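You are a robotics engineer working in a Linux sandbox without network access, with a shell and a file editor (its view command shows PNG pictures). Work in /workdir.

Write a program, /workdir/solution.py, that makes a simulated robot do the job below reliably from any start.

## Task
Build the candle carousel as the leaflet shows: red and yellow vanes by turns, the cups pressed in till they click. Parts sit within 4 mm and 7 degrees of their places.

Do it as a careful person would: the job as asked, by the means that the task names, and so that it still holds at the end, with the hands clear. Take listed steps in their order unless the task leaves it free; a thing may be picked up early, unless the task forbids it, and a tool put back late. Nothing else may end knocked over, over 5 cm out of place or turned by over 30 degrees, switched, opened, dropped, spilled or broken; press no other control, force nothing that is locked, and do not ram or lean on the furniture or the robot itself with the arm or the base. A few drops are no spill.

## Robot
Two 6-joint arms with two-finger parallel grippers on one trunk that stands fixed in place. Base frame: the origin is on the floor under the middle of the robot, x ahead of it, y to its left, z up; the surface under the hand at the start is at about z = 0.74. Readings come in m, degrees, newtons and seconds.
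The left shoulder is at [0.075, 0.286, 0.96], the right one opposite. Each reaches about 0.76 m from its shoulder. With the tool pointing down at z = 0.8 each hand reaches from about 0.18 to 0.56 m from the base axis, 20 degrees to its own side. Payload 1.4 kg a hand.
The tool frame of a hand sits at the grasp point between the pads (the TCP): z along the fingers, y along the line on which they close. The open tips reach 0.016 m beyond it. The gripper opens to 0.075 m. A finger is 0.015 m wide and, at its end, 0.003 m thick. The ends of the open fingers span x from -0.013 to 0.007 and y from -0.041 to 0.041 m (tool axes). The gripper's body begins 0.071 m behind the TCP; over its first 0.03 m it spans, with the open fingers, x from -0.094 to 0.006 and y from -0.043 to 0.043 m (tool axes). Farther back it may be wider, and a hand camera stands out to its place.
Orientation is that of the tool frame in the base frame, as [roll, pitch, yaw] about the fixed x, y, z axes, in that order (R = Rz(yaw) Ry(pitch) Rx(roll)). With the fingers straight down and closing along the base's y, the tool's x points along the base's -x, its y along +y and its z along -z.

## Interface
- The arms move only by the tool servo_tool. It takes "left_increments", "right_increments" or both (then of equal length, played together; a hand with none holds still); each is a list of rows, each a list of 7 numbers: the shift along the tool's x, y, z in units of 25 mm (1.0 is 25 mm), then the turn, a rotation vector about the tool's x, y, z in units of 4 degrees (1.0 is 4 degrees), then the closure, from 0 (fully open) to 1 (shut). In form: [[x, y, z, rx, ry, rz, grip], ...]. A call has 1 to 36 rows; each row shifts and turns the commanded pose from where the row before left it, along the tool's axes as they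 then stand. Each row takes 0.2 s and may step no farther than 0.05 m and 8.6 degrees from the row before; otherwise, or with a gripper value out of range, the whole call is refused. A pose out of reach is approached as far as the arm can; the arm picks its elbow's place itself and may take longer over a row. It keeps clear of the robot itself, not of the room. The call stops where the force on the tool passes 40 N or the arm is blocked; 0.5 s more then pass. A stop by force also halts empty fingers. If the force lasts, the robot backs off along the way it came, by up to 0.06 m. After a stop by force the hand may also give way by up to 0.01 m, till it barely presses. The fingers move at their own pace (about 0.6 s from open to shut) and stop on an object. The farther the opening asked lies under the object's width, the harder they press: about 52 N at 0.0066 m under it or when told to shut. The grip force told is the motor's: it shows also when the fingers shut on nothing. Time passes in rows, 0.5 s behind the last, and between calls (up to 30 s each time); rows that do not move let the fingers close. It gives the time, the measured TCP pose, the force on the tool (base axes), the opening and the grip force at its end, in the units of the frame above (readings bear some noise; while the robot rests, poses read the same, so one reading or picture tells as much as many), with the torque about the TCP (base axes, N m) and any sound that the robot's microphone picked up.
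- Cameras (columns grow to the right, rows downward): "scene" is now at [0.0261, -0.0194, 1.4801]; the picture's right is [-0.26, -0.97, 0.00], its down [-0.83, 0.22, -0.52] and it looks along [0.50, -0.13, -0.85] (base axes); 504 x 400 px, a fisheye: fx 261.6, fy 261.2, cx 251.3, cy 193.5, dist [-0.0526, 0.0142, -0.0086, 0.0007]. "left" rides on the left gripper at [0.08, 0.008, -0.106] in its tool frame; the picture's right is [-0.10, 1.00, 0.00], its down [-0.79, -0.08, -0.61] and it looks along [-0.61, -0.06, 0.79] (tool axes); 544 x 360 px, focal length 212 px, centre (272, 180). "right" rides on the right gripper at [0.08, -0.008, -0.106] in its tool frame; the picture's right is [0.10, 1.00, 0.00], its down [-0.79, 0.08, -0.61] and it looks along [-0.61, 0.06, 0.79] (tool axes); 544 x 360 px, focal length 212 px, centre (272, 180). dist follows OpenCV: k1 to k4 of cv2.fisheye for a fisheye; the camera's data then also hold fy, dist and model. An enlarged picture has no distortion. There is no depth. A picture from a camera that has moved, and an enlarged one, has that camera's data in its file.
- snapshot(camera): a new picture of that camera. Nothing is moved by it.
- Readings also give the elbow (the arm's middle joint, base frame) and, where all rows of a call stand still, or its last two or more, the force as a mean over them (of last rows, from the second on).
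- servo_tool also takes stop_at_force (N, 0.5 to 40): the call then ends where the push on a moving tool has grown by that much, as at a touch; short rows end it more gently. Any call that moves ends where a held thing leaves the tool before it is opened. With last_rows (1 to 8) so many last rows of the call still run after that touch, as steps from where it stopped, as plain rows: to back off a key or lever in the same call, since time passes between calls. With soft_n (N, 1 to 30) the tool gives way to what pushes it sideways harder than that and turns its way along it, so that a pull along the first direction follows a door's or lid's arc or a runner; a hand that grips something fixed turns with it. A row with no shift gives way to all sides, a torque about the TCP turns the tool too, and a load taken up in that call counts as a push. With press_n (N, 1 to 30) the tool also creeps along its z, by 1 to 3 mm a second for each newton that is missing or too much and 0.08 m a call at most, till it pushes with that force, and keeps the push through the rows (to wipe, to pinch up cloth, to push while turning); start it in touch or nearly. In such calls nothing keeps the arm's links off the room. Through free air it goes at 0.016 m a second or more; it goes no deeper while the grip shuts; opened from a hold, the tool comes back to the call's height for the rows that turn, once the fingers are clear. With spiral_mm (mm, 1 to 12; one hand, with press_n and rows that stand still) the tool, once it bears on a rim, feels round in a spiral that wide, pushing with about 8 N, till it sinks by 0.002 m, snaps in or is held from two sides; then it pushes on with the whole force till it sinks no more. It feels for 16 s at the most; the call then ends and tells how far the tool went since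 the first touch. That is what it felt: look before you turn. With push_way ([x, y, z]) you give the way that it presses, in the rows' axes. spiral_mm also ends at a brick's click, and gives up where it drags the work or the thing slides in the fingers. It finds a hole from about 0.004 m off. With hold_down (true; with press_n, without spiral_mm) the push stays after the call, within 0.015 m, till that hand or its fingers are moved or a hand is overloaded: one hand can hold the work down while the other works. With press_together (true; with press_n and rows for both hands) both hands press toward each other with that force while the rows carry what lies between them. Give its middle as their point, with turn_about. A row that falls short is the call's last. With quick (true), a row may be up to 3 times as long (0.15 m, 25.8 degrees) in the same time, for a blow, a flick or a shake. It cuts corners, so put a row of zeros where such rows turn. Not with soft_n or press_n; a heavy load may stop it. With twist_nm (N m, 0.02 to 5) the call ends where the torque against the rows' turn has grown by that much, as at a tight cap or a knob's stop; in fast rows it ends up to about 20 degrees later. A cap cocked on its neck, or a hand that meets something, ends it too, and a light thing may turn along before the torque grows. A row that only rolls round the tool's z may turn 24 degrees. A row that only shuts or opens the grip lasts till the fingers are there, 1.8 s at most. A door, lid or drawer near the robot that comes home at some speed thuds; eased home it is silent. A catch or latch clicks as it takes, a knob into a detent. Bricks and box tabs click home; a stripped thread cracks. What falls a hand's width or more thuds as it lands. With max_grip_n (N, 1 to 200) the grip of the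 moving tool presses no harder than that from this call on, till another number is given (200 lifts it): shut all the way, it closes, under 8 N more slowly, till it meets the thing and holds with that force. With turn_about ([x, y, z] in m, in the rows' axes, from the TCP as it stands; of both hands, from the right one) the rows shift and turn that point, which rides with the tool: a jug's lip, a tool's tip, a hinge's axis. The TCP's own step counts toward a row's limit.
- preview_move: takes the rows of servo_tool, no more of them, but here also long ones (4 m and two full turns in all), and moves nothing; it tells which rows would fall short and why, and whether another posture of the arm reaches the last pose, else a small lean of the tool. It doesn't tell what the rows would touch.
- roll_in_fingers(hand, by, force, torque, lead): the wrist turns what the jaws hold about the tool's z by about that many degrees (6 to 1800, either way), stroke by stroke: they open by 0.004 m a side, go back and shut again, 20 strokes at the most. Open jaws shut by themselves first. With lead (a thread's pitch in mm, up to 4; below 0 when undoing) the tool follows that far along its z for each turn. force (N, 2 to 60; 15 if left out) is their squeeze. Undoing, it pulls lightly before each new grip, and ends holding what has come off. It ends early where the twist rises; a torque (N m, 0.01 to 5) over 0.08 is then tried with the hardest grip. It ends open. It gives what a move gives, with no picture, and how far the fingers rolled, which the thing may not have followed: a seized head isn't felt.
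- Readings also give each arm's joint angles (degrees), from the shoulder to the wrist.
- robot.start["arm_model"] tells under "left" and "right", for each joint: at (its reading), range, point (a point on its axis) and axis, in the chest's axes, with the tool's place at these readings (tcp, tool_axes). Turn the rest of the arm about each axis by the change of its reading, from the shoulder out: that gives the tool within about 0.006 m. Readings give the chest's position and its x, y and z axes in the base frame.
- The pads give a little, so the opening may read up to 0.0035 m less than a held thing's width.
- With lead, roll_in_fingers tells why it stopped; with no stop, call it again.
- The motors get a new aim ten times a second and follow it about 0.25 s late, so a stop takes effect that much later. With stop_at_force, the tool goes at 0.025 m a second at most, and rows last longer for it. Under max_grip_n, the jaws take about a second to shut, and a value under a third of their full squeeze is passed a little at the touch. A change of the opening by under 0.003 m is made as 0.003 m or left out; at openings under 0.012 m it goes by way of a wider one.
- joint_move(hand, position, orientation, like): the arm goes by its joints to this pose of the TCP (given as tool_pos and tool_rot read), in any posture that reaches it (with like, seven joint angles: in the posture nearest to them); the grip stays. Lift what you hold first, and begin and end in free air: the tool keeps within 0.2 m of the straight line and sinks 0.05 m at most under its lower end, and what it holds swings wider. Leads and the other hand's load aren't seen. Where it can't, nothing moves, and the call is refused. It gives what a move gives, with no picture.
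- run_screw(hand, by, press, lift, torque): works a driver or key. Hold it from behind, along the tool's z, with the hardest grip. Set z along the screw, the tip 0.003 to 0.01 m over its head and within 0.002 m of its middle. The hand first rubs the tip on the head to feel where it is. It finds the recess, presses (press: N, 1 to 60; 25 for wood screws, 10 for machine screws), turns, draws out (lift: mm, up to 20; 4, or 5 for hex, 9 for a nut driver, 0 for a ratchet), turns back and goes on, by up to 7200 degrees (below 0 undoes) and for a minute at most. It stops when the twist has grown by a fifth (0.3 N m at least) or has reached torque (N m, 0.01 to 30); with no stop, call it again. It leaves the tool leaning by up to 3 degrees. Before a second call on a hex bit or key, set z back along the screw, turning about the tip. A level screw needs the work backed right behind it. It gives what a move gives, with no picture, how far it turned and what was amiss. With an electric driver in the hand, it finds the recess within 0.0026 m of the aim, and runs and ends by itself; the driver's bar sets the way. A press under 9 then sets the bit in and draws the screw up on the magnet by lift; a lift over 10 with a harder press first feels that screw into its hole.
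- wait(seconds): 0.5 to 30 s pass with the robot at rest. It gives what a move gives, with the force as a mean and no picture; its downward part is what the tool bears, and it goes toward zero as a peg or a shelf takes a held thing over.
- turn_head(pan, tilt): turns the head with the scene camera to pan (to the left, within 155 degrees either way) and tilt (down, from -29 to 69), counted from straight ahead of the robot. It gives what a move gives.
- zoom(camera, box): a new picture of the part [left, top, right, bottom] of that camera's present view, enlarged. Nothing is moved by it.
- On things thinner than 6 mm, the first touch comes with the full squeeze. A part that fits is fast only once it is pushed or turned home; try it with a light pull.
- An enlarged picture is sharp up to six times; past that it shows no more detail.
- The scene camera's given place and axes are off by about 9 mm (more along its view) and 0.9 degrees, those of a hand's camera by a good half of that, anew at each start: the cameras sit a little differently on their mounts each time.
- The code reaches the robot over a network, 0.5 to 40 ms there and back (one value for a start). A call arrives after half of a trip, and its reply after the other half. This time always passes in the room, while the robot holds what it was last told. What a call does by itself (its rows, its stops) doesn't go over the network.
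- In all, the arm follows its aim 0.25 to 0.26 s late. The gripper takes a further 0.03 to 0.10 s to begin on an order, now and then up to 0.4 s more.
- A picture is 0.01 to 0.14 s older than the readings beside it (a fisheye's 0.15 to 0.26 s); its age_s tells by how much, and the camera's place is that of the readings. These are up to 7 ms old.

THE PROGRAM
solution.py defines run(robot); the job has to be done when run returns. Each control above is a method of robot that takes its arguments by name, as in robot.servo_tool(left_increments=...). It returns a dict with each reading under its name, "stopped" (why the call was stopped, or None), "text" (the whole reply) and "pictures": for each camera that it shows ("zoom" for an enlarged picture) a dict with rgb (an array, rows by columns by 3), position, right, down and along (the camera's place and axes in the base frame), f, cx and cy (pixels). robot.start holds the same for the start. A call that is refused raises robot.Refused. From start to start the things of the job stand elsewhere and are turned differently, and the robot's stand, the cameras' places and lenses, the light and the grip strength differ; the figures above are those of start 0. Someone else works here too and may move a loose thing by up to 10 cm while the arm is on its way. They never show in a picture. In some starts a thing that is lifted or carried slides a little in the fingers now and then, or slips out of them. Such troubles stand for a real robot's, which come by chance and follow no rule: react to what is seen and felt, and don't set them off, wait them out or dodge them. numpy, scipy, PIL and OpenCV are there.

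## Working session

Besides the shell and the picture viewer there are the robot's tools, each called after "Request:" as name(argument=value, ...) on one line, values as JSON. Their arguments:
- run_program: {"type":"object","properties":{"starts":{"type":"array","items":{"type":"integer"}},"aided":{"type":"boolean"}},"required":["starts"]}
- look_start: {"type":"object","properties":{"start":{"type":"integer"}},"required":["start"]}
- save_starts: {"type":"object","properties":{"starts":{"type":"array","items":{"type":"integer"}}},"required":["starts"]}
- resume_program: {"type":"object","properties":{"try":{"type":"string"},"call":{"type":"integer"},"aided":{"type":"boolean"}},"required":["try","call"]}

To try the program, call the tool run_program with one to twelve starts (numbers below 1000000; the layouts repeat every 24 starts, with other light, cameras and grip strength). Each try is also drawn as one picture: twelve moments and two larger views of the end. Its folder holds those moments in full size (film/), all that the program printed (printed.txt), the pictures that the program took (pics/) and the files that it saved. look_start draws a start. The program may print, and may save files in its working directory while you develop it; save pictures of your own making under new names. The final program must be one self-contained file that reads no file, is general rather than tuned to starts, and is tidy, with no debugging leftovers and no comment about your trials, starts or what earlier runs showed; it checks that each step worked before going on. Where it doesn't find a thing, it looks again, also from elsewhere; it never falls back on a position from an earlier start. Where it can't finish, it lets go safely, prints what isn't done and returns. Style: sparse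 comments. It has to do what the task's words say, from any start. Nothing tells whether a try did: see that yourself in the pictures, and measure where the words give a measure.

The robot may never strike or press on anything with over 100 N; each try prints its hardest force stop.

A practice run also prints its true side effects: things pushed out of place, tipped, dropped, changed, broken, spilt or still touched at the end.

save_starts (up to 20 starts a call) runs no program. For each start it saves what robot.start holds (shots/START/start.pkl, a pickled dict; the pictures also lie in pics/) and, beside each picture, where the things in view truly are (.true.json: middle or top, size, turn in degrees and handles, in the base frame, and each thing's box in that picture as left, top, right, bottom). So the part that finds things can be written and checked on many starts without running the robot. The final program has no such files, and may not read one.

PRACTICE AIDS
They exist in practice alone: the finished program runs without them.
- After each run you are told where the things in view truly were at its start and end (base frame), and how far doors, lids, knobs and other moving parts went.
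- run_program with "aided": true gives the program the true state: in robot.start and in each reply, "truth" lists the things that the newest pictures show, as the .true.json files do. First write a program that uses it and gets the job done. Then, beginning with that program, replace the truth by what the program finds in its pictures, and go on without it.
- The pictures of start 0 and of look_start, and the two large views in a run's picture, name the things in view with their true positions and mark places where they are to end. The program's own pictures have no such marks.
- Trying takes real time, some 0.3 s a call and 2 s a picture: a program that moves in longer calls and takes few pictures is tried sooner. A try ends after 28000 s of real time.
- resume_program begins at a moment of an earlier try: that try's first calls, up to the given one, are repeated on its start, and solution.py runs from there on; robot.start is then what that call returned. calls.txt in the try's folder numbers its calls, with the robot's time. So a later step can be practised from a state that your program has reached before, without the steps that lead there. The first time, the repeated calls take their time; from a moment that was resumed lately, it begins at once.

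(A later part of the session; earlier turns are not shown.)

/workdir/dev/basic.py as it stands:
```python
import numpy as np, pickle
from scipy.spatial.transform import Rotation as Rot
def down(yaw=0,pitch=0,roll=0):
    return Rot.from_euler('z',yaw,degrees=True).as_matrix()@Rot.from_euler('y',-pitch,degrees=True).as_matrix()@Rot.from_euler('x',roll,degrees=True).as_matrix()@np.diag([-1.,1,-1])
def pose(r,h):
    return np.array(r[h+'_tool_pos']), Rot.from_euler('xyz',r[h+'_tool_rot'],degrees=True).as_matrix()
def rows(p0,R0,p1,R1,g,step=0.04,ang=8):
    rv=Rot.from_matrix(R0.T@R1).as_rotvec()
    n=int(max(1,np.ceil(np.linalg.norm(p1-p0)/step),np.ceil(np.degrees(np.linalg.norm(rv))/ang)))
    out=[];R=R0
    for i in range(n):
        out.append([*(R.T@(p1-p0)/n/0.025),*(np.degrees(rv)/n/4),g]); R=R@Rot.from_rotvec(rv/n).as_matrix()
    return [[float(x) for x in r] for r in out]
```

View /workdir/runs/004_start0/pics/006_zoom.png

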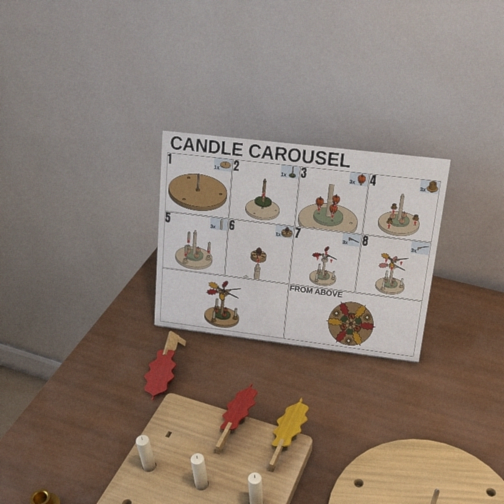

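View /workdir/runs/004_start0/pics/009_zoom.png

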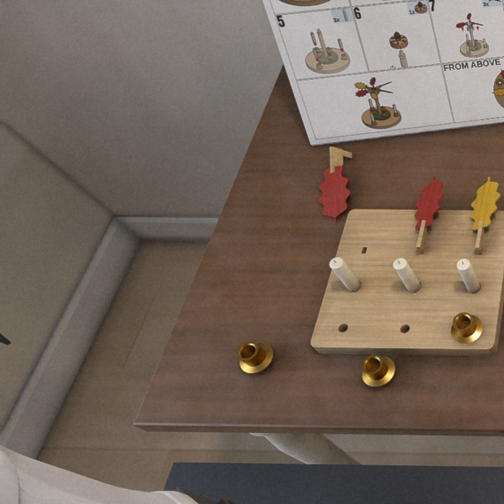

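View /workdir/runs/004_start0/pics/010_zoom.png

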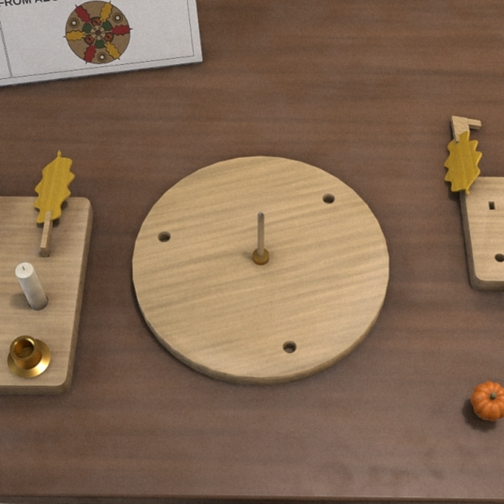

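View /workdir/runs/004_start0/pics/011_zoom.png

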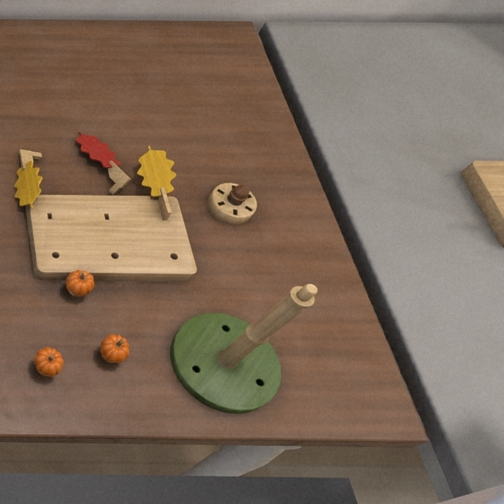

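View /workdir/runs/004_start0/film.png

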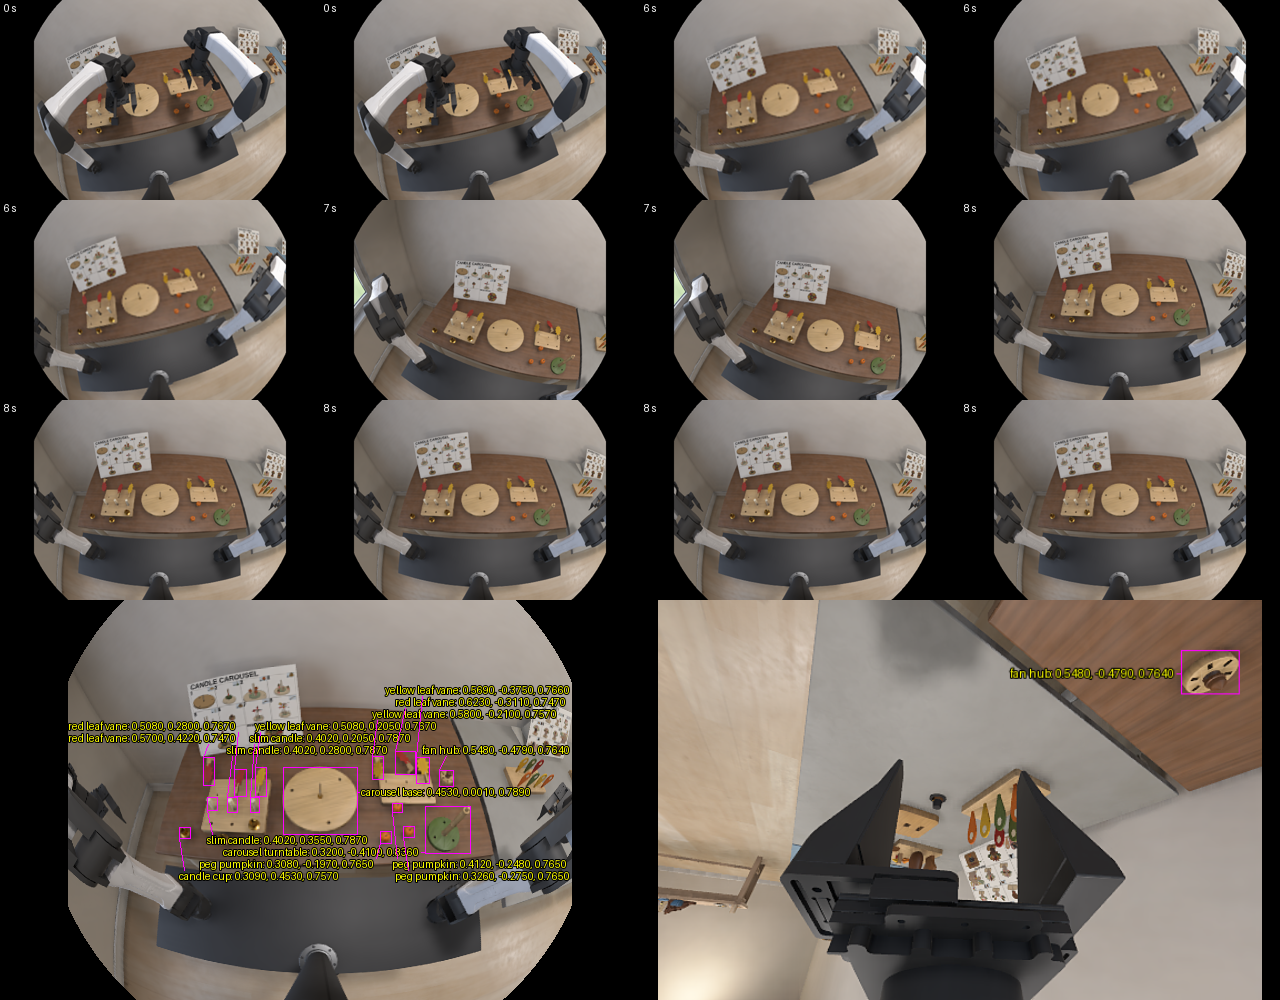

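```bash
cd /workdir; cat >> dev/basic.py <<'EOF'
def fish_px(c,P):
    d=np.array(P)-c['position']; x,y,z=d@c['right'],d@c['down'],d@c['along']
    rr=np.hypot(x,y); th=np.arctan2(rr,z); k=c['dist']
    td=th*(1+k[0]*th**2+k[1]*th**4+k[2]*th**6+k[3]*th**8)
    return np.array([c['cx']+c['f']*td*x/rr,c['cy']+c['fy']*td*y/rr])
def pin_px(c,P):
    d=np.array(P)-c['position']; x,y,z=d@c['right'],d@c['down'],d@c['along']
    return np.array([c['cx']+c['f']*x/z,c['cy']+c['f']*y/z])
EOF
cat dev/basic.py > solution.py; cat >> solution.py <<'EOF'
from PIL import Image
def run(robot):
    r=robot.start
    def go(h,p,R):
        nonlocal r
        r=robot.servo_tool(**{h+'_increments':rows(*pose(r,h),np.array(p),R,0)})
    def zm(cam,b,name):
        z=robot.zoom(camera=cam,box=[float(x) for x in b]); print(name,z['text'],z['pictures']['zoom']['rgb'].shape)
        Image.fromarray(z['pictures']['zoom']['rgb']).save(name+'.png')
    go('right',[0.2,-0.6,1.04],down(-60,20))
    go('left',[0.2,0.55,1.0],down(60,10))
    robot.turn_head(pan=20, tilt=45)
    robot.snapshot(camera="scene")
    zm('scene',[195,110,270,185],'leafA'); zm('scene',[250,115,325,190],'leafB'); zm('scene',[200,150,315,210],'leafC')
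    go('left',[0.56,0.3,0.95],down(0,20))
    s=robot.snapshot(camera='left'); print(s['truth'] if 'truth' in s else None)
    zm('left',[100,20,400,220],'leafD')
    go('left',[0.55,0.28,1.0],down(0,80))
    s=robot.snapshot(camera='left')
    go('left',[0.55,0.28,0.95],down(0,90))
    s=robot.snapshot(camera='left')
    zm('left',[130,20,400,200],'leafE')
EOF
```

```text
(no output)
```

Request:
run_program(starts=[0], aided=true)

```text
start 0: the program ran to its end; ended at 14 s after 15 calls; force stops 0; side effects: none; picture: runs/005_start0/film.png
truly, at the start (base frame, m): carousel base middle [0.453, 0.001, 0.789], turned -74.0 degrees; carousel turntable middle [0.32, -0.41, 0.836], turned 138.0 degrees; peg pumpkin middle [0.412, -0.248, 0.765], turned -86.0 degrees; slim candle middle [0.402, 0.355, 0.787], turned -90.0 degrees; peg pumpkin middle [0.326, -0.275, 0.765], turned -177.0 degrees; slim candle middle [0.402, 0.28, 0.787], turned -90.0 degrees; peg pumpkin middle [0.308, -0.197, 0.765], turned 26.0 degrees; slim candle middle [0.402, 0.205, 0.787], turned -90.0 degrees; fan hub middle [0.548, -0.479, 0.764], turned -73.0 degrees; red leaf vane middle [0.57, 0.422, 0.747], turned -168.0 degrees; yellow leaf vane middle [0.508, 0.205, 0.767], turned 0.0 degrees; red leaf vane middle [0.508, 0.28, 0.767], turned 0.0 degrees; yellow leaf vane middle [0.58, -0.21, 0.757], turned 179.0 degrees; red leaf vane middle [0.623, -0.311, 0.747], turned 23.0 degrees; yellow leaf vane middle [0.569, -0.375, 0.766], turned 0.0 degrees; candle cup middle [0.309, 0.453, 0.757], turned -99.0 degrees
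truly, at the end (base frame, m): carousel base middle [0.453, 0.001, 0.789], turned -74.0 degrees; carousel turntable middle [0.32, -0.41, 0.836], turned 138.0 degrees; peg pumpkin middle [0.412, -0.248, 0.765], turned -86.0 degrees; peg pumpkin middle [0.326, -0.275, 0.765], turned -177.0 degrees; slim candle middle [0.402, 0.28, 0.787], turned -90.0 degrees; peg pumpkin middle [0.308, -0.197, 0.765], turned 26.0 degrees; slim candle middle [0.402, 0.205, 0.787], turned -90.0 degrees; fan hub middle [0.548, -0.479, 0.764], turned -73.0 degrees; yellow leaf vane middle [0.508, 0.205, 0.767], turned 0.0 degrees; red leaf vane middle [0.508, 0.28, 0.767], turned 0.0 degrees; yellow leaf vane middle [0.58, -0.21, 0.757], turned 179.0 degrees; red leaf vane middle [0.623, -0.311, 0.747], turned 23.0 degrees; yellow leaf vane middle [0.569, -0.375, 0.766], turned 0.0 degrees; candle cup middle [0.309, 0.453, 0.757], turned -99.0 degrees; candle cup middle [0.294, 0.304, 0.757], turned 145.0 degrees; candle cup middle [0.345, 0.205, 0.767], turned 90.0 degrees
 times; it has an f, cx and cy of its own (504, 504, 3)
[{'name': 'carousel base', 'centre': [0.453, 0.001, 0.789], 'size': [0.243, 0.243, 0.098], 'yaw': -74.0, 'tilt': 0, 'foot_top_z': [0.74, 0.838]}, {'name': 'carousel turntable', 'centre': [0.32, -0.41, 0.836], 'size': [0.121, 0.122, 0.191], 'yaw': 138.0, 'tilt': 0, 'foot_top_z': [0.74, 0.931]}, {'name': 'peg pumpkin', 'centre': [0.412, -0.248, 0.765], 'size': [0.033, 0.032, 0.05], 'yaw': -86.0, 'tilt': 0, 'foot_top_z': [0.74, 0.79]}, {'name': 'slim candle', 'centre': [0.402, 0.355, 0.787], 'size': [0.016, 0.016, 0.082], 'yaw': -90.0, 'tilt': 0, 'foot_top_z': [0.746, 0.828]}, {'name': 'peg pumpkin', 'centre': [0.326, -0.275, 0.765], 'size': [0.033, 0.032, 0.05], 'yaw':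 -177.0, 'tilt': 0, 'foot_top_z': [0.74, 0.79]}, {'name': 'slim candle', 'centre': [0.402, 0.28, 0.787], 'size': [0.016, 0.016, 0.082], 'yaw': -90.0, 'tilt': 0, 'foot_top_z': [0.746, 0.828]}, {'name': 'peg pumpkin', 'centre': [0.308, -0.197, 0.765], 'size': [0.033, 0.032, 0.05], 'yaw': 26.0, 'tilt': 0, 'foot_top_z': [0.74, 0.79]}, {'name': 'slim candle', 'centre': [0.402, 0.205, 0.787], 'size': [0.016, 0.016, 0.082], 'yaw': -90.0, 'tilt': 0, 'foot_top_z': [0.746, 0.828]}, {'name': 'fan hub', 'centre': [0.548, -0.479, 0.764], 'size': [0.058, 0.058, 0.048], 'yaw': -73.0, 'tilt': 0, 'foot_top_z': [0.74, 0.788]}, {'name': 'red leaf vane', 'centre': [0.57, 0.422, 0.747], 'size': [0.118, 0.043, 0.042], 'yaw': -168.0, 'tilt': 42, 'foot_top_z': [0.706, 0.787]}, {'name': 'yellow leaf vane', 'centre': [0.508, 0.205, 0.767], 'size': [0.118, 0.043, 0.042], 'yaw': 0.0, 'tilt': 3, 'foot_top_z': [0.743, 0.79]}, {'name': 'red leaf vane', 'centre': [0.508, 0.28, 0.767], 'size': [0.118, 0.043, 0.042], 'yaw': 0.0, 'tilt': 3, 'foot_top_z': [0.743, 0.79]}, {'name': 'yellow leaf vane', 'centre': [0.58, -0.21, 0.757], 'size': [0.118, 0.043, 0.042], 'yaw': 179.0, 'tilt': 82, 'foot_top_z': [0.721, 0.792]}, {'name': 'red leaf vane', 'centre': [0.623, -0.311, 0.747], 'size': [0.118, 0.043, 0.042], 'yaw': 23.0, 'tilt': 42, 'foot_top_z': [0.706, 0.787]}, {'name': 'yellow leaf vane', 'centre': [0.569, -0.375, 0.766], 'size': [0.118, 0.043, 0.042], 'yaw': 0.0, 'tilt': 3, 'foot_top_z': [0.743, 0.79]}, {'name': 'candle cup', 'centre': [0.309, 0.453, 0.757], 'size': [0.038, 0.038, 0.035], 'yaw': -99.0, 'tilt': 0, 'foot_top_z': [0.74, 0.775]}]
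leafD 1.80 times; it has an f, cx and cy of its own (360, 544, 3)
leafE 2.00 times; it has an f, cx and cy of its own (360, 544, 3)
```

```bash
cd /workdir; cat > dev/mont.py <<'EOF'
import sys
from PIL import Image, ImageDraw
def mont(files,out,cols=3,scale=1.0):
    ims=[Image.open(f).convert('RGB') for f in files]
    ims=[i.resize((int(i.width*scale),int(i.height*scale)),Image.LANCZOS) for i in ims]
    w=max(i.width for i in ims);h=max(i.height for i in ims)
    rows=(len(ims)+cols-1)//cols
    M=Image.new('RGB',(w*cols,h*rows))
    for k,(i,f) in enumerate(zip(ims,files)):
        ImageDraw.Draw(i).text((2,2),f.split('/')[-1][:-4],fill=(0,255,255))
        M.paste(i,((k%cols)*w,(k//cols)*h))
    M.save(out)
if __name__=='__main__':
    mont(sys.argv[3:],'/tmp/m.png',int(sys.argv[1]),float(sys.argv[2]))
EOF
ls runs/005_start0 runs/005_start0/pics; python3 dev/mont.py 3 1 runs/005_start0/leaf?.png runs/005_start0/pics/015_left.png
```

```text
runs/005_start0:
calls.txt
film
film.png
leafA.png
leafB.png
leafC.png
leafD.png
leafE.png
pics
printed.txt
solution.py

runs/005_start0/pics:
000_left.json
000_left.png
000_right.json
000_right.png
000_scene.json
000_scene.png
005_scene.json
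005_scene.png
006_zoom.json
006_zoom.png
007_zoom.json
007_zoom.png
008_zoom.json
008_zoom.png
010_left.json
010_left.png
011_zoom.json
011_zoom.png
014_left.json
014_left.png
016_left.json
016_left.png
017_zoom.json
017_zoom.pngTraceback (most recent call last):
  File "/workdir/dev/mont.py", line 14, in <module>
    mont(sys.argv[3:],'/tmp/m.png',int(sys.argv[1]),float(sys.argv[2]))
    ~~~~^^^^^^^^^^^^^^^^^^^^^^^^^^^^^^^^^^^^^^^^^^^^^^^^^^^^^^^^^^^^^^^
  File "/workdir/dev/mont.py", line 4, in mont
    ims=[Image.open(f).convert('RGB') for f in files]
         ~~~~~~~~~~^^^
    fp = builtins.open(filename, "rb")
FileNotFoundError: [Errno 2] No such file or directory: 'runs/005_start0/pics/015_left.png'
```

View /tmp/m.png

```text
The path /tmp/m.png does not exist. Please provide a valid path.
```

```bash
cd /workdir; python3 dev/mont.py 3 1 runs/005_start0/leaf?.png runs/005_start0/pics/016_left.png
```

```text
(no output)
```

View /tmp/m.png

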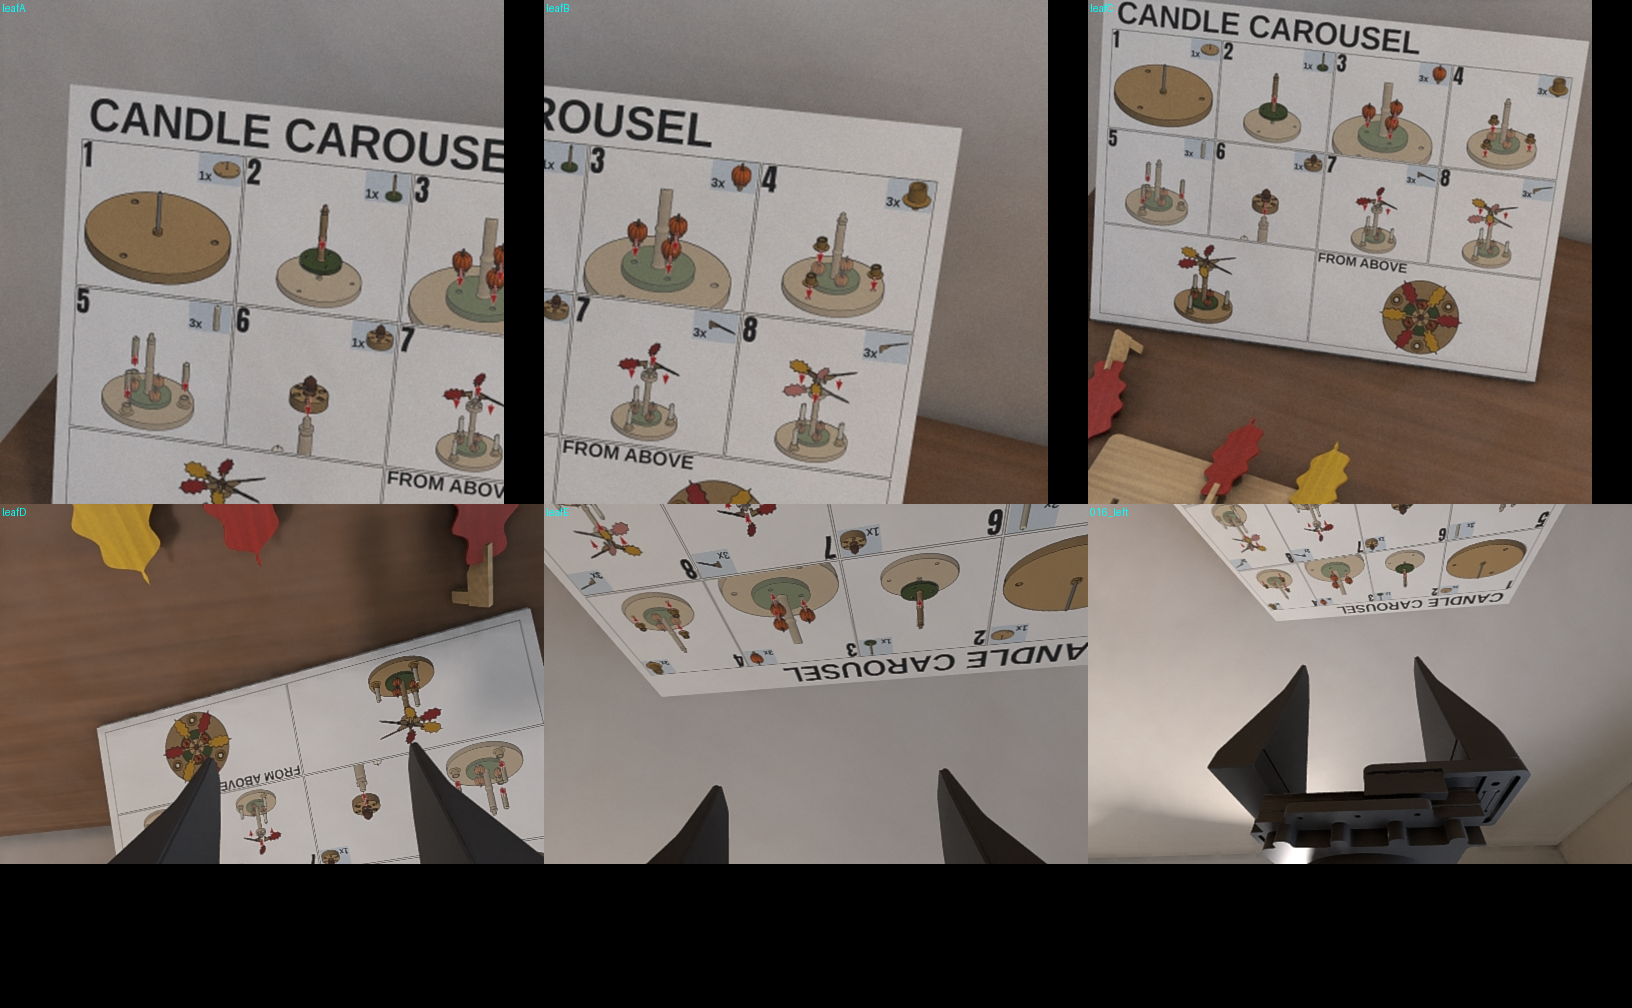

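```bash
cd /workdir; python3 - <<'EOF'
import json,glob
for s in range(12):
    th={}
    for f in glob.glob(f'shots/{s}/pics/*.true.json'):
        for t in json.load(open(f))['things']:
            th[(t['name'],tuple(t['centre']))]=t
    print('---',s,len(th))
    for k in sorted(th):
        t=th[k]
        if s>3 and 'vane' not in t['name'] and 'base' not in t['name']: continue
        print('  ',t['name'][:12],t['centre'],t['size'],t['yaw'],t['tilt'])
EOF
python3 dev/mont.py 4 0.9 shots/{0..11}/pics/000_scene.png
```

```text
--- 0 16
   candle cup [0.309, 0.453, 0.757] [0.038, 0.038, 0.035] -99.0 0
   carousel bas [0.453, 0.001, 0.789] [0.243, 0.243, 0.098] -74.0 0
   carousel tur [0.32, -0.41, 0.836] [0.121, 0.122, 0.191] 138.0 0
   fan hub [0.548, -0.479, 0.764] [0.058, 0.058, 0.048] -73.0 0
   peg pumpkin [0.308, -0.197, 0.765] [0.033, 0.032, 0.05] 26.0 0
   peg pumpkin [0.326, -0.275, 0.765] [0.033, 0.032, 0.05] -177.0 0
   peg pumpkin [0.412, -0.248, 0.765] [0.033, 0.032, 0.05] -86.0 0
   red leaf van [0.508, 0.28, 0.767] [0.118, 0.043, 0.042] 0.0 3
   red leaf van [0.57, 0.422, 0.747] [0.118, 0.043, 0.042] -168.0 42
   red leaf van [0.623, -0.311, 0.747] [0.118, 0.043, 0.042] 23.0 42
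   slim candle [0.402, 0.205, 0.787] [0.016, 0.016, 0.082] -90.0 0
   slim candle [0.402, 0.28, 0.787] [0.016, 0.016, 0.082] -90.0 0
   slim candle [0.402, 0.355, 0.787] [0.016, 0.016, 0.082] -90.0 0
   yellow leaf  [0.508, 0.205, 0.767] [0.118, 0.043, 0.042] 0.0 3
   yellow leaf  [0.569, -0.375, 0.766] [0.118, 0.043, 0.042] 0.0 3
   yellow leaf  [0.58, -0.21, 0.757] [0.118, 0.043, 0.042] 179.0 82
--- 1 16
   candle cup [0.27, 0.423, 0.757] [0.038, 0.038, 0.035] 172.0 0
   candle cup [0.282, 0.315, 0.757] [0.038, 0.038, 0.035] -106.0 0
   carousel bas [0.485, -0.026, 0.789] [0.243, 0.243, 0.098] -101.0 0
   carousel tur [0.312, -0.461, 0.836] [0.121, 0.122, 0.191] 31.0 0
   fan hub [0.453, -0.501, 0.764] [0.058, 0.058, 0.048] 160.0 0
   peg pumpkin [0.291, -0.213, 0.765] [0.033, 0.032, 0.05] 126.0 0
   peg pumpkin [0.326, -0.304, 0.765] [0.033, 0.032, 0.05] 83.0 0
   peg pumpkin [0.357, -0.218, 0.765] [0.033, 0.032, 0.05] 12.0 0
   red leaf van [0.54, 0.27, 0.767] [0.118, 0.043, 0.042] 2.0 3
   red leaf van [0.551, 0.382, 0.751] [0.118, 0.043, 0.042] -39.0 12
   red leaf van [0.594, -0.334, 0.766] [0.118, 0.043, 0.042] -17.0 3
   slim candle [0.431, 0.341, 0.787] [0.016, 0.016, 0.082] -88.0 0
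   slim candle [0.433, 0.266, 0.787] [0.016, 0.016, 0.082] -88.0 0
   slim candle [0.436, 0.191, 0.787] [0.016, 0.016, 0.082] -88.0 0
   yellow leaf  [0.542, 0.195, 0.767] [0.118, 0.043, 0.042] 2.0 3
   yellow leaf  [0.616, -0.262, 0.766] [0.118, 0.043, 0.042] -17.0 3
--- 2 16
   candle cup [0.305, 0.403, 0.757] [0.038, 0.038, 0.035] 1.0 0
   carousel bas [0.454, 0.032, 0.789] [0.243, 0.243, 0.098] -102.0 0
   carousel tur [0.303, -0.405, 0.836] [0.121, 0.122, 0.191] 156.0 0
   fan hub [0.379, -0.198, 0.764] [0.058, 0.058, 0.048] -104.0 0
   peg pumpkin [0.265, -0.103, 0.765] [0.033, 0.032, 0.05] 81.0 0
   peg pumpkin [0.287, -0.172, 0.765] [0.033, 0.032, 0.05] 149.0 0
   peg pumpkin [0.428, -0.4, 0.765] [0.033, 0.032, 0.05] -65.0 0
   red leaf van [0.553, 0.494, 0.755] [0.118, 0.043, 0.042] -113.0 77
   red leaf van [0.555, 0.328, 0.767] [0.118, 0.043, 0.042] -10.0 3
   red leaf van [0.569, -0.25, 0.766] [0.118, 0.043, 0.042] 0.0 3
   slim candle [0.437, 0.275, 0.787] [0.016, 0.016, 0.082] -101.0 0
   slim candle [0.451, 0.348, 0.787] [0.016, 0.016, 0.082] -101.0 0
   slim candle [0.465, 0.422, 0.787] [0.016, 0.016, 0.082] -101.0 0
   yellow leaf  [0.541, 0.255, 0.767] [0.118, 0.043, 0.042] -10.0 3
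   yellow leaf  [0.718, -0.095, 0.747] [0.118, 0.043, 0.042] 27.0 42
   yellow leaf  [0.724, -0.316, 0.747] [0.118, 0.043, 0.042] -48.0 42
--- 3 16
   candle cup [0.328, 0.498, 0.757] [0.038, 0.038, 0.035] -178.0 0
   carousel bas [0.482, 0.086, 0.789] [0.243, 0.243, 0.098] -59.0 0
   carousel tur [0.374, -0.323, 0.836] [0.121, 0.122, 0.191] 85.0 0
   fan hub [0.319, -0.137, 0.764] [0.058, 0.058, 0.048] 47.0 0
   peg pumpkin [0.397, -0.183, 0.765] [0.033, 0.032, 0.05] -175.0 0
   peg pumpkin [0.506, -0.361, 0.765] [0.033, 0.032, 0.05] 105.0 0
   peg pumpkin [0.718, -0.291, 0.765] [0.033, 0.032, 0.05] 107.0 0
   red leaf van [0.505, 0.574, 0.747] [0.118, 0.043, 0.042] 161.0 42
   red leaf van [0.558, 0.38, 0.767] [0.118, 0.043, 0.042] 0.0 3
   red leaf van [0.619, -0.2, 0.766] [0.118, 0.043, 0.042] 0.0 3
   slim candle [0.452, 0.305, 0.787] [0.016, 0.016, 0.082] -90.0 0
   slim candle [0.452, 0.38, 0.787] [0.016, 0.016, 0.082] -90.0 0
   slim candle [0.452, 0.455, 0.787] [0.016, 0.016, 0.082] -90.0 0
   yellow leaf  [0.558, 0.305, 0.767] [0.118, 0.043, 0.042] 0.0 3
   yellow leaf  [0.619, -0.125, 0.766] [0.118, 0.043, 0.042] 0.0 3
   yellow leaf  [0.638, -0.381, 0.747] [0.118, 0.043, 0.042] 12.0 42
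--- 4 16
   carousel bas [0.464, 0.084, 0.789] [0.243, 0.243, 0.098] -84.0 0
   red leaf van [0.497, 0.545, 0.747] [0.118, 0.043, 0.042] 24.0 42
   red leaf van [0.546, 0.37, 0.767] [0.118, 0.043, 0.042] 2.0 3
   red leaf van [0.59, -0.198, 0.766] [0.118, 0.043, 0.042] -7.0 3
   yellow leaf  [0.49, -0.432, 0.747] [0.118, 0.043, 0.042] -64.0 42
   yellow leaf  [0.549, 0.295, 0.767] [0.118, 0.043, 0.042] 2.0 3
   yellow leaf  [0.599, -0.123, 0.766] [0.118, 0.043, 0.042] -7.0 3
--- 5 16
   carousel bas [0.476, 0.101, 0.789] [0.243, 0.243, 0.098] -100.0 0
   red leaf van [0.59, 0.371, 0.767] [0.118, 0.043, 0.042] -13.0 3
   red leaf van [0.619, -0.2, 0.766] [0.118, 0.043, 0.042] 0.0 3
   red leaf van [0.624, 0.471, 0.757] [0.118, 0.043, 0.042] -56.0 28
   yellow leaf  [0.572, 0.298, 0.767] [0.118, 0.043, 0.042] -13.0 3
   yellow leaf  [0.681, -0.319, 0.747] [0.118, 0.043, 0.042] 24.0 42
   yellow leaf  [0.697, 0.005, 0.748] [0.118, 0.043, 0.042] 47.0 53
--- 6 16
   carousel bas [0.494, -0.006, 0.789] [0.243, 0.243, 0.098] -77.0 0
   red leaf van [0.545, 0.464, 0.747] [0.118, 0.043, 0.042] -11.0 42
   red leaf van [0.576, 0.273, 0.767] [0.118, 0.043, 0.042] 3.0 3
   red leaf van [0.607, -0.296, 0.766] [0.118, 0.043, 0.042] -6.0 3
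   yellow leaf  [0.579, 0.198, 0.767] [0.118, 0.043, 0.042] 3.0 3
   yellow leaf  [0.713, -0.336, 0.747] [0.118, 0.043, 0.042] -64.0 42
   yellow leaf  [0.772, -0.174, 0.747] [0.118, 0.043, 0.042] 26.0 42
--- 7 16
   carousel bas [0.514, 0.033, 0.789] [0.243, 0.243, 0.098] -88.0 0
   red leaf van [0.559, -0.211, 0.766] [0.118, 0.043, 0.042] 1.0 3
   red leaf van [0.589, 0.288, 0.767] [0.118, 0.043, 0.042] -26.0 3
   red leaf van [0.622, 0.356, 0.767] [0.118, 0.043, 0.042] -26.0 3
   yellow leaf  [0.556, 0.221, 0.767] [0.118, 0.043, 0.042] -26.0 3
   yellow leaf  [0.558, -0.136, 0.766] [0.118, 0.043, 0.042] 1.0 3
   yellow leaf  [0.711, -0.259, 0.747] [0.118, 0.043, 0.042] 69.0 42
--- 8 16
   carousel bas [0.487, -0.004, 0.789] [0.243, 0.243, 0.098] -88.0 0
   red leaf van [0.529, 0.479, 0.747] [0.118, 0.043, 0.042] 27.0 42
   red leaf van [0.627, 0.274, 0.767] [0.118, 0.043, 0.042] 6.0 3
   red leaf van [0.724, -0.247, 0.747] [0.118, 0.043, 0.042] 33.0 42
   yellow leaf  [0.635, 0.199, 0.767] [0.118, 0.043, 0.042] 6.0 3
   yellow leaf  [0.701, -0.135, 0.747] [0.118, 0.043, 0.042] 104.0 42
   yellow leaf  [0.756, -0.388, 0.748] [0.118, 0.043, 0.042] -137.0 53
--- 9 16
   carousel bas [0.51, -0.006, 0.789] [0.243, 0.243, 0.098] -79.0 0
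   red leaf van [0.55, 0.473, 0.748] [0.118, 0.043, 0.042] 65.0 53
   red leaf van [0.621, 0.27, 0.767] [0.118, 0.043, 0.042] 3.0 3
   red leaf van [0.666, -0.309, 0.766] [0.118, 0.043, 0.042] 5.0 3
   yellow leaf  [0.625, 0.195, 0.767] [0.118, 0.043, 0.042] 3.0 3
   yellow leaf  [0.66, -0.234, 0.766] [0.118, 0.043, 0.042] 5.0 3
   yellow leaf  [0.678, -0.39, 0.758] [0.118, 0.043, 0.042] -167.0 31
--- 10 16
   carousel bas [0.523, -0.007, 0.789] [0.243, 0.243, 0.098] -71.0 0
   red leaf van [0.555, 0.408, 0.751] [0.118, 0.043, 0.042] 1.0 11
   red leaf van [0.575, 0.283, 0.767] [0.118, 0.043, 0.042] 0.0 3
   red leaf van [0.619, -0.3, 0.766] [0.118, 0.043, 0.042] 0.0 3
   yellow leaf  [0.575, 0.208, 0.767] [0.118, 0.043, 0.042] 0.0 3
   yellow leaf  [0.631, -0.472, 0.748] [0.118, 0.043, 0.042] -170.0 53
   yellow leaf  [0.696, -0.226, 0.748] [0.118, 0.043, 0.042] 25.0 53
--- 11 16
   carousel bas [0.514, 0.038, 0.789] [0.243, 0.243, 0.098] -64.0 0
   red leaf van [0.528, 0.42, 0.767] [0.118, 0.043, 0.042] 2.0 3
   red leaf van [0.53, 0.345, 0.767] [0.118, 0.043, 0.042] 2.0 3
   red leaf van [0.569, -0.25, 0.766] [0.118, 0.043, 0.042] 0.0 3
   yellow leaf  [0.532, 0.27, 0.767] [0.118, 0.043, 0.042] 2.0 3
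   yellow leaf  [0.569, -0.175, 0.766] [0.118, 0.043, 0.042] 0.0 3
   yellow leaf  [0.69, -0.34, 0.747] [0.118, 0.043, 0.042] 121.0 42
```

View /tmp/m.png

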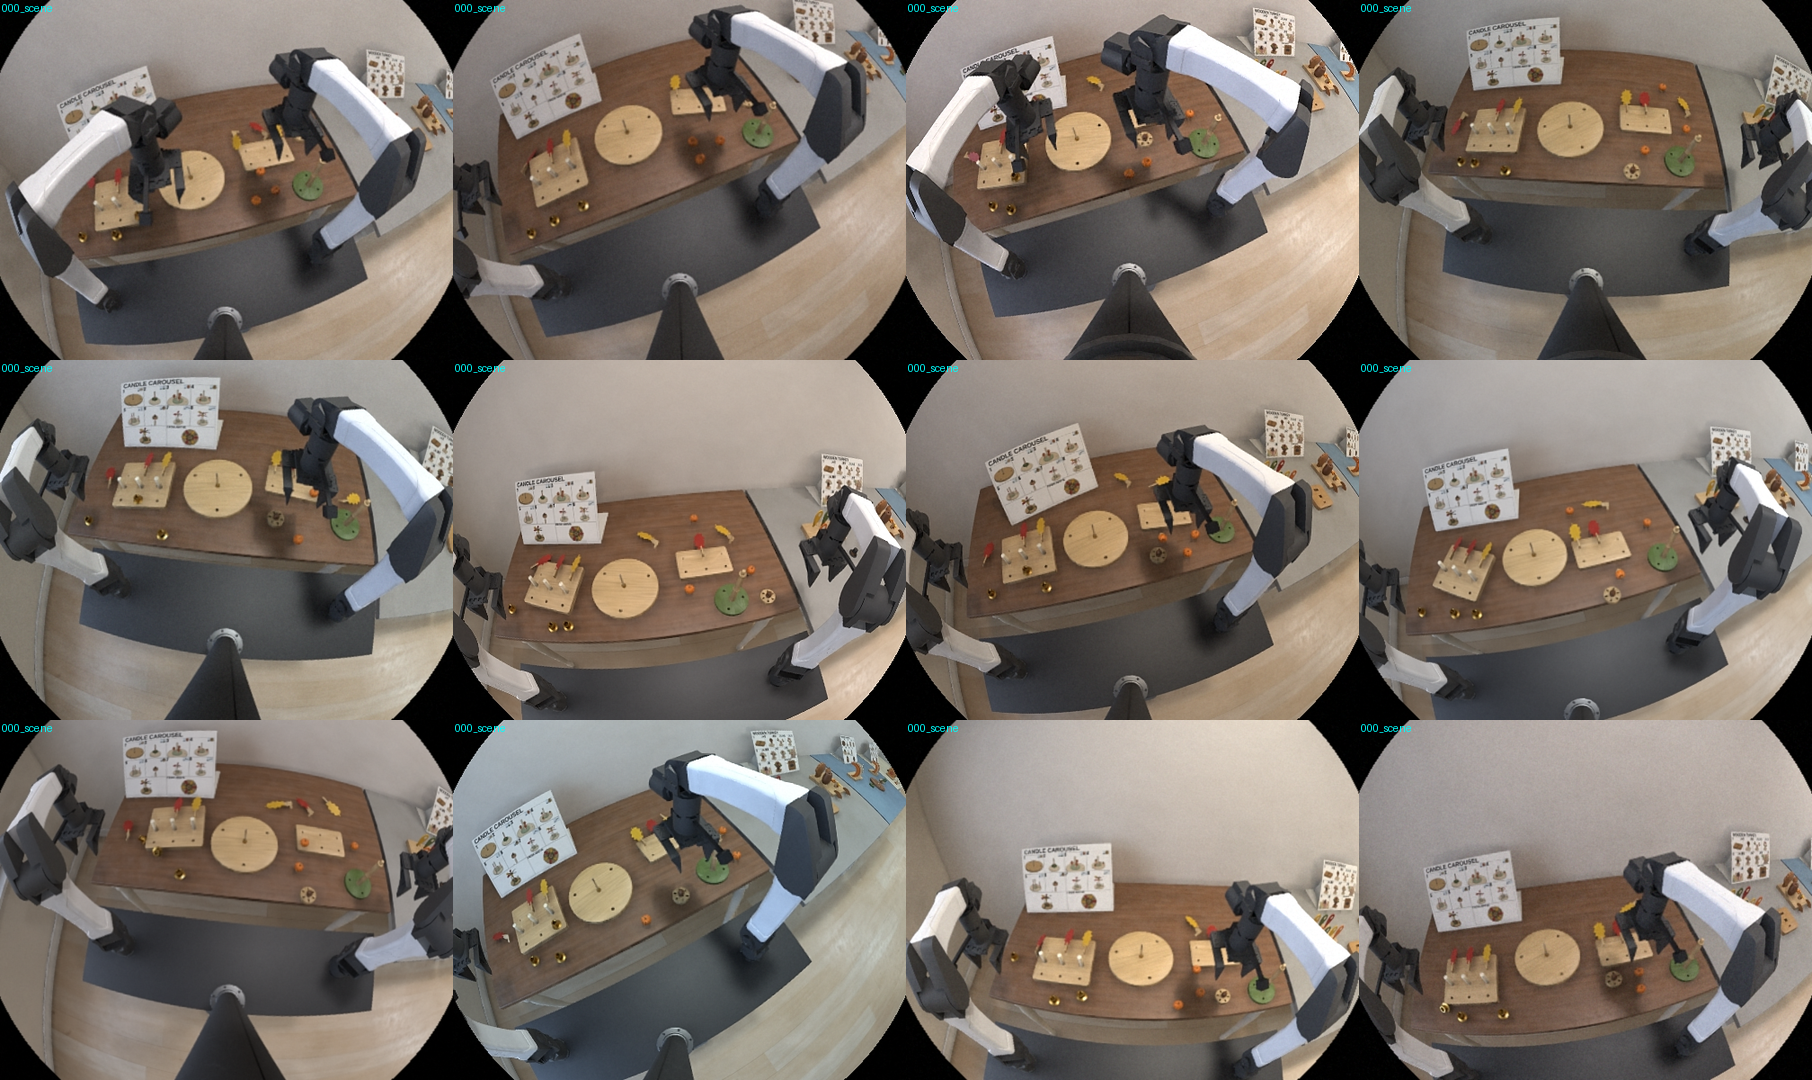

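```bash
cd /workdir; cat dev/basic.py > solution.py; cat >> solution.py <<'EOF'
from PIL import Image
def run(robot):
    r=robot.start; D=[]
    def go(h,p,R):
        nonlocal r
        r=robot.servo_tool(**{h+'_increments':rows(*pose(r,h),np.array(p),R,0)})
    def zm(cam,b,name):
        z=robot.zoom(camera=cam,box=[float(x) for x in b])
        D.append((name,z['pictures']['zoom']))
    go('right',[0.2,-0.6,1.04],down(-60,20))
    go('left',[0.2,0.55,1.0],down(60,10))
    th={}
    for pan in (25,-25):
        robot.turn_head(pan=pan, tilt=58)
        s=robot.snapshot(camera="scene"); c=s['pictures']['scene']; D.append(('scene',c))
        for t in s['truth']:
            th[(t['name'],tuple(t['centre']))]=t
            if (t['centre'][1]>0)!=(pan>0): continue
            if 'vane' not in t['name']: continue
            u=fish_px(c,t['centre'])
            zm('scene',[u[0]-30,u[1]-30,u[0]+30,u[1]+30],t['name']+' tilt %d yaw %d'%(t['tilt'],t['yaw']))
    pickle.dump((D,list(th.values())),open('data.pkl','wb'))
EOF
```

```text
(no output)
```

Request:
run_program(starts=[0,1,5,9], aided=true)

```text
start 0: the program ran to its end; ended at 9 s after 12 calls; force stops 0; side effects: none; picture: runs/006_start0/film.png
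truly, at the start (base frame, m): carousel base middle [0.453, 0.001, 0.789], turned -74.0 degrees; carousel turntable middle [0.32, -0.41, 0.836], turned 138.0 degrees; peg pumpkin middle [0.412, -0.248, 0.765], turned -86.0 degrees; slim candle middle [0.402, 0.355, 0.787], turned -90.0 degrees; peg pumpkin middle [0.326, -0.275, 0.765], turned -177.0 degrees; slim candle middle [0.402, 0.28, 0.787], turned -90.0 degrees; peg pumpkin middle [0.308, -0.197, 0.765], turned 26.0 degrees; slim candle middle [0.402, 0.205, 0.787], turned -90.0 degrees; fan hub middle [0.548, -0.479, 0.764], turned -73.0 degrees; red leaf vane middle [0.57, 0.422, 0.747], turned -168.0 degrees; yellow leaf vane middle [0.508, 0.205, 0.767], turned 0.0 degrees; red leaf vane middle [0.508, 0.28, 0.767], turned 0.0 degrees; yellow leaf vane middle [0.58, -0.21, 0.757], turned 179.0 degrees; red leaf vane middle [0.623, -0.311, 0.747], turned 23.0 degrees; yellow leaf vane middle [0.569, -0.375, 0.766], turned 0.0 degrees; candle cup middle [0.309, 0.453, 0.757], turned -99.0 degrees
truly, at the end (base frame, m): carousel base middle [0.453, 0.001, 0.789], turned -74.0 degrees; carousel turntable middle [0.32, -0.41, 0.836], turned 138.0 degrees; peg pumpkin middle [0.412, -0.248, 0.765], turned -86.0 degrees; slim candle middle [0.402, 0.355, 0.787], turned -90.0 degrees; peg pumpkin middle [0.326, -0.275, 0.765], turned -177.0 degrees; slim candle middle [0.402, 0.28, 0.787], turned -90.0 degrees; peg pumpkin middle [0.308, -0.197, 0.765], turned 26.0 degrees; slim candle middle [0.402, 0.205, 0.787], turned -90.0 degrees; fan hub middle [0.548, -0.479, 0.764], turned -73.0 degrees; red leaf vane middle [0.57, 0.422, 0.747], turned -168.0 degrees; yellow leaf vane middle [0.508, 0.205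, 0.767], turned 0.0 degrees; red leaf vane middle [0.508, 0.28, 0.767], turned 0.0 degrees; yellow leaf vane middle [0.58, -0.21, 0.757], turned 179.0 degrees; red leaf vane middle [0.623, -0.311, 0.747], turned 23.0 degrees; yellow leaf vane middle [0.569, -0.375, 0.766], turned 0.0 degrees; candle cup middle [0.309, 0.453, 0.757], turned -99.0 degrees

start 1: the program ran to its end; ended at 8 s after 12 calls; force stops 0; side effects: none; picture: runs/006_start1/film.png
truly, at the start (base frame, m): carousel base middle [0.485, -0.026, 0.789], turned -101.0 degrees; carousel turntable middle [0.312, -0.461, 0.836], turned 31.0 degrees; peg pumpkin middle [0.326, -0.304, 0.765], turned 83.0 degrees; slim candle middle [0.431, 0.341, 0.787], turned -88.0 degrees; peg pumpkin middle [0.291, -0.213, 0.765], turned 126.0 degrees; slim candle middle [0.433, 0.266, 0.787], turned -88.0 degrees; peg pumpkin middle [0.357, -0.218, 0.765], turned 12.0 degrees; slim candle middle [0.436, 0.191, 0.787], turned -88.0 degrees; fan hub middle [0.453, -0.501, 0.764], turned 160.0 degrees; red leaf vane middle [0.551, 0.382, 0.751], turned -39.0 degrees; yellow leaf vane middle [0.542, 0.195, 0.767], turned 2.0 degrees; red leaf vane middle [0.54, 0.27, 0.767], turned 2.0 degrees; yellow leaf vane middle [0.616, -0.262, 0.766], turned -17.0 degrees; red leaf vane middle [0.594, -0.334, 0.766], turned -17.0 degrees; candle cup middle [0.27, 0.423, 0.757], turned 172.0 degrees; candle cup middle [0.282, 0.315, 0.757], turned -106.0 degrees
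truly, at the end (base frame, m): carousel base middle [0.485, -0.026, 0.789], turned -101.0 degrees; carousel turntable middle [0.312, -0.461, 0.836], turned 31.0 degrees; peg pumpkin middle [0.326, -0.304, 0.765], turned 83.0 degrees; slim candle middle [0.431, 0.341, 0.787], turned -88.0 degrees; peg pumpkin middle [0.291, -0.213, 0.765], turned 126.0 degrees; slim candle middle [0.433, 0.266, 0.787], turned -88.0 degrees; peg pumpkin middle [0.357, -0.218, 0.765], turned 12.0 degrees; slim candle middle [0.436, 0.191, 0.787], turned -88.0 degrees; fan hub middle [0.453, -0.501, 0.764], turned 160.0 degrees; red leaf vane middle [0.551, 0.382, 0.751], turned -39.0 degrees; yellow leaf vane middle [0.542, 0.195, 0.767], turned 2.0 degrees; red leaf vane middle [0.54, 0.27, 0.767], turned 2.0 degrees; yellow leaf vane middle [0.616, -0.262, 0.766], turned -17.0 degrees; red leaf vane middle [0.594, -0.334, 0.766], turned -17.0 degrees; yellow leaf vane middle [0.573, -0.406, 0.766], turned -17.0 degrees; candle cup middle [0.27, 0.423, 0.757], turned 172.0 degrees

start 5: the program ran to its end; ended at 7 s after 12 calls; force stops 0; side effects: none; picture: runs/006_start5/film.png
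truly, at the start (base frame, m): carousel base middle [0.476, 0.101, 0.789], turned -100.0 degrees; carousel turntable middle [0.373, -0.263, 0.836], turned 179.0 degrees; peg pumpkin middle [0.43, -0.123, 0.765], turned -108.0 degrees; slim candle middle [0.504, 0.469, 0.787], turned -104.0 degrees; peg pumpkin middle [0.766, -0.205, 0.765], turned 143.0 degrees; slim candle middle [0.486, 0.396, 0.787], turned -104.0 degrees; peg pumpkin middle [0.466, -0.364, 0.765], turned 92.0 degrees; slim candle middle [0.468, 0.323, 0.787], turned -104.0 degrees; fan hub middle [0.352, -0.397, 0.764], turned 42.0 degrees; red leaf vane middle [0.624, 0.471, 0.757], turned -56.0 degrees; yellow leaf vane middle [0.572, 0.298, 0.767], turned -13.0 degrees; red leaf vane middle [0.59, 0.371, 0.767], turned -13.0 degrees; yellow leaf vane middle [0.697, 0.005, 0.748], turned 47.0 degrees; red leaf vane middle [0.619, -0.2, 0.766], turned 0.0 degrees; yellow leaf vane middle [0.681, -0.319, 0.747], turned 24.0 degrees; candle cup middle [0.4, 0.582, 0.757], turned 120.0 degrees
truly, at the end (base frame, m): carousel base middle [0.476, 0.101, 0.789], turned -100.0 degrees; carousel turntable middle [0.373, -0.263, 0.836], turned 179.0 degrees; peg pumpkin middle [0.43, -0.123, 0.765], turned -108.0 degrees; slim candle middle [0.504, 0.469, 0.787], turned -104.0 degrees; peg pumpkin middle [0.766, -0.205, 0.765], turned 143.0 degrees; slim candle middle [0.486, 0.396, 0.787], turned -104.0 degrees; peg pumpkin middle [0.466, -0.364, 0.765], turned 92.0 degrees; slim candle middle [0.468, 0.323, 0.787], turned -104.0 degrees; fan hub middle [0.352, -0.397, 0.764], turned 42.0 degrees; red leaf vane middle [0.624, 0.471, 0.757], turned -56.0 degrees; yellow leaf vane middle [0.572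, 0.298, 0.767], turned -13.0 degrees; red leaf vane middle [0.59, 0.371, 0.767], turned -13.0 degrees; yellow leaf vane middle [0.697, 0.005, 0.748], turned 47.0 degrees; red leaf vane middle [0.619, -0.2, 0.766], turned 0.0 degrees; yellow leaf vane middle [0.681, -0.319, 0.747], turned 24.0 degrees; candle cup middle [0.4, 0.582, 0.757], turned 120.0 degrees

start 9: the program ran to its end; ended at 8 s after 12 calls; force stops 0; side effects: none; picture: runs/006_start9/film.png
truly, at the start (base frame, m): carousel base middle [0.51, -0.006, 0.789], turned -79.0 degrees; carousel turntable middle [0.385, -0.405, 0.836], turned -90.0 degrees; peg pumpkin middle [0.321, -0.104, 0.765], turned -60.0 degrees; slim candle middle [0.511, 0.34, 0.787], turned -87.0 degrees; peg pumpkin middle [0.517, -0.547, 0.765], turned 174.0 degrees; slim candle middle [0.514, 0.265, 0.787], turned -87.0 degrees; peg pumpkin middle [0.383, -0.514, 0.765], turned -100.0 degrees; slim candle middle [0.518, 0.19, 0.787], turned -87.0 degrees; fan hub middle [0.349, -0.249, 0.764], turned 47.0 degrees; red leaf vane middle [0.55, 0.473, 0.748], turned 65.0 degrees; yellow leaf vane middle [0.625, 0.195, 0.767], turned 3.0 degrees; red leaf vane middle [0.621, 0.27, 0.767], turned 3.0 degrees; yellow leaf vane middle [0.66, -0.234, 0.766], turned 5.0 degrees; red leaf vane middle [0.666, -0.309, 0.766], turned 5.0 degrees; yellow leaf vane middle [0.678, -0.39, 0.758], turned -167.0 degrees; candle cup middle [0.381, 0.321, 0.757], turned 29.0 degrees
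truly, at the end (base frame, m): carousel base middle [0.51, -0.006, 0.789], turned -79.0 degrees; carousel turntable middle [0.385, -0.405, 0.836], turned -90.0 degrees; peg pumpkin middle [0.321, -0.104, 0.765], turned -60.0 degrees; slim candle middle [0.511, 0.34, 0.787], turned -87.0 degrees; peg pumpkin middle [0.517, -0.547, 0.765], turned 174.0 degrees; slim candle middle [0.514, 0.265, 0.787], turned -87.0 degrees; peg pumpkin middle [0.383, -0.514, 0.765], turned -100.0 degrees; slim candle middle [0.518, 0.19, 0.787], turned -87.0 degrees; fan hub middle [0.349, -0.249, 0.764], turned 47.0 degrees; red leaf vane middle [0.55, 0.473, 0.748], turned 65.0 degrees; yellow leaf vane middle [0.625, 0.195, 0.767], turned 3.0 degrees; red leaf vane middle [0.621, 0.27, 0.767], turned 3.0 degrees; yellow leaf vane middle [0.66, -0.234, 0.766], turned 5.0 degrees; red leaf vane middle [0.666, -0.309, 0.766], turned 5.0 degrees; yellow leaf vane middle [0.678, -0.39, 0.758], turned -167.0 degrees; candle cup middle [0.381, 0.321, 0.757], turned 29.0 degrees
```

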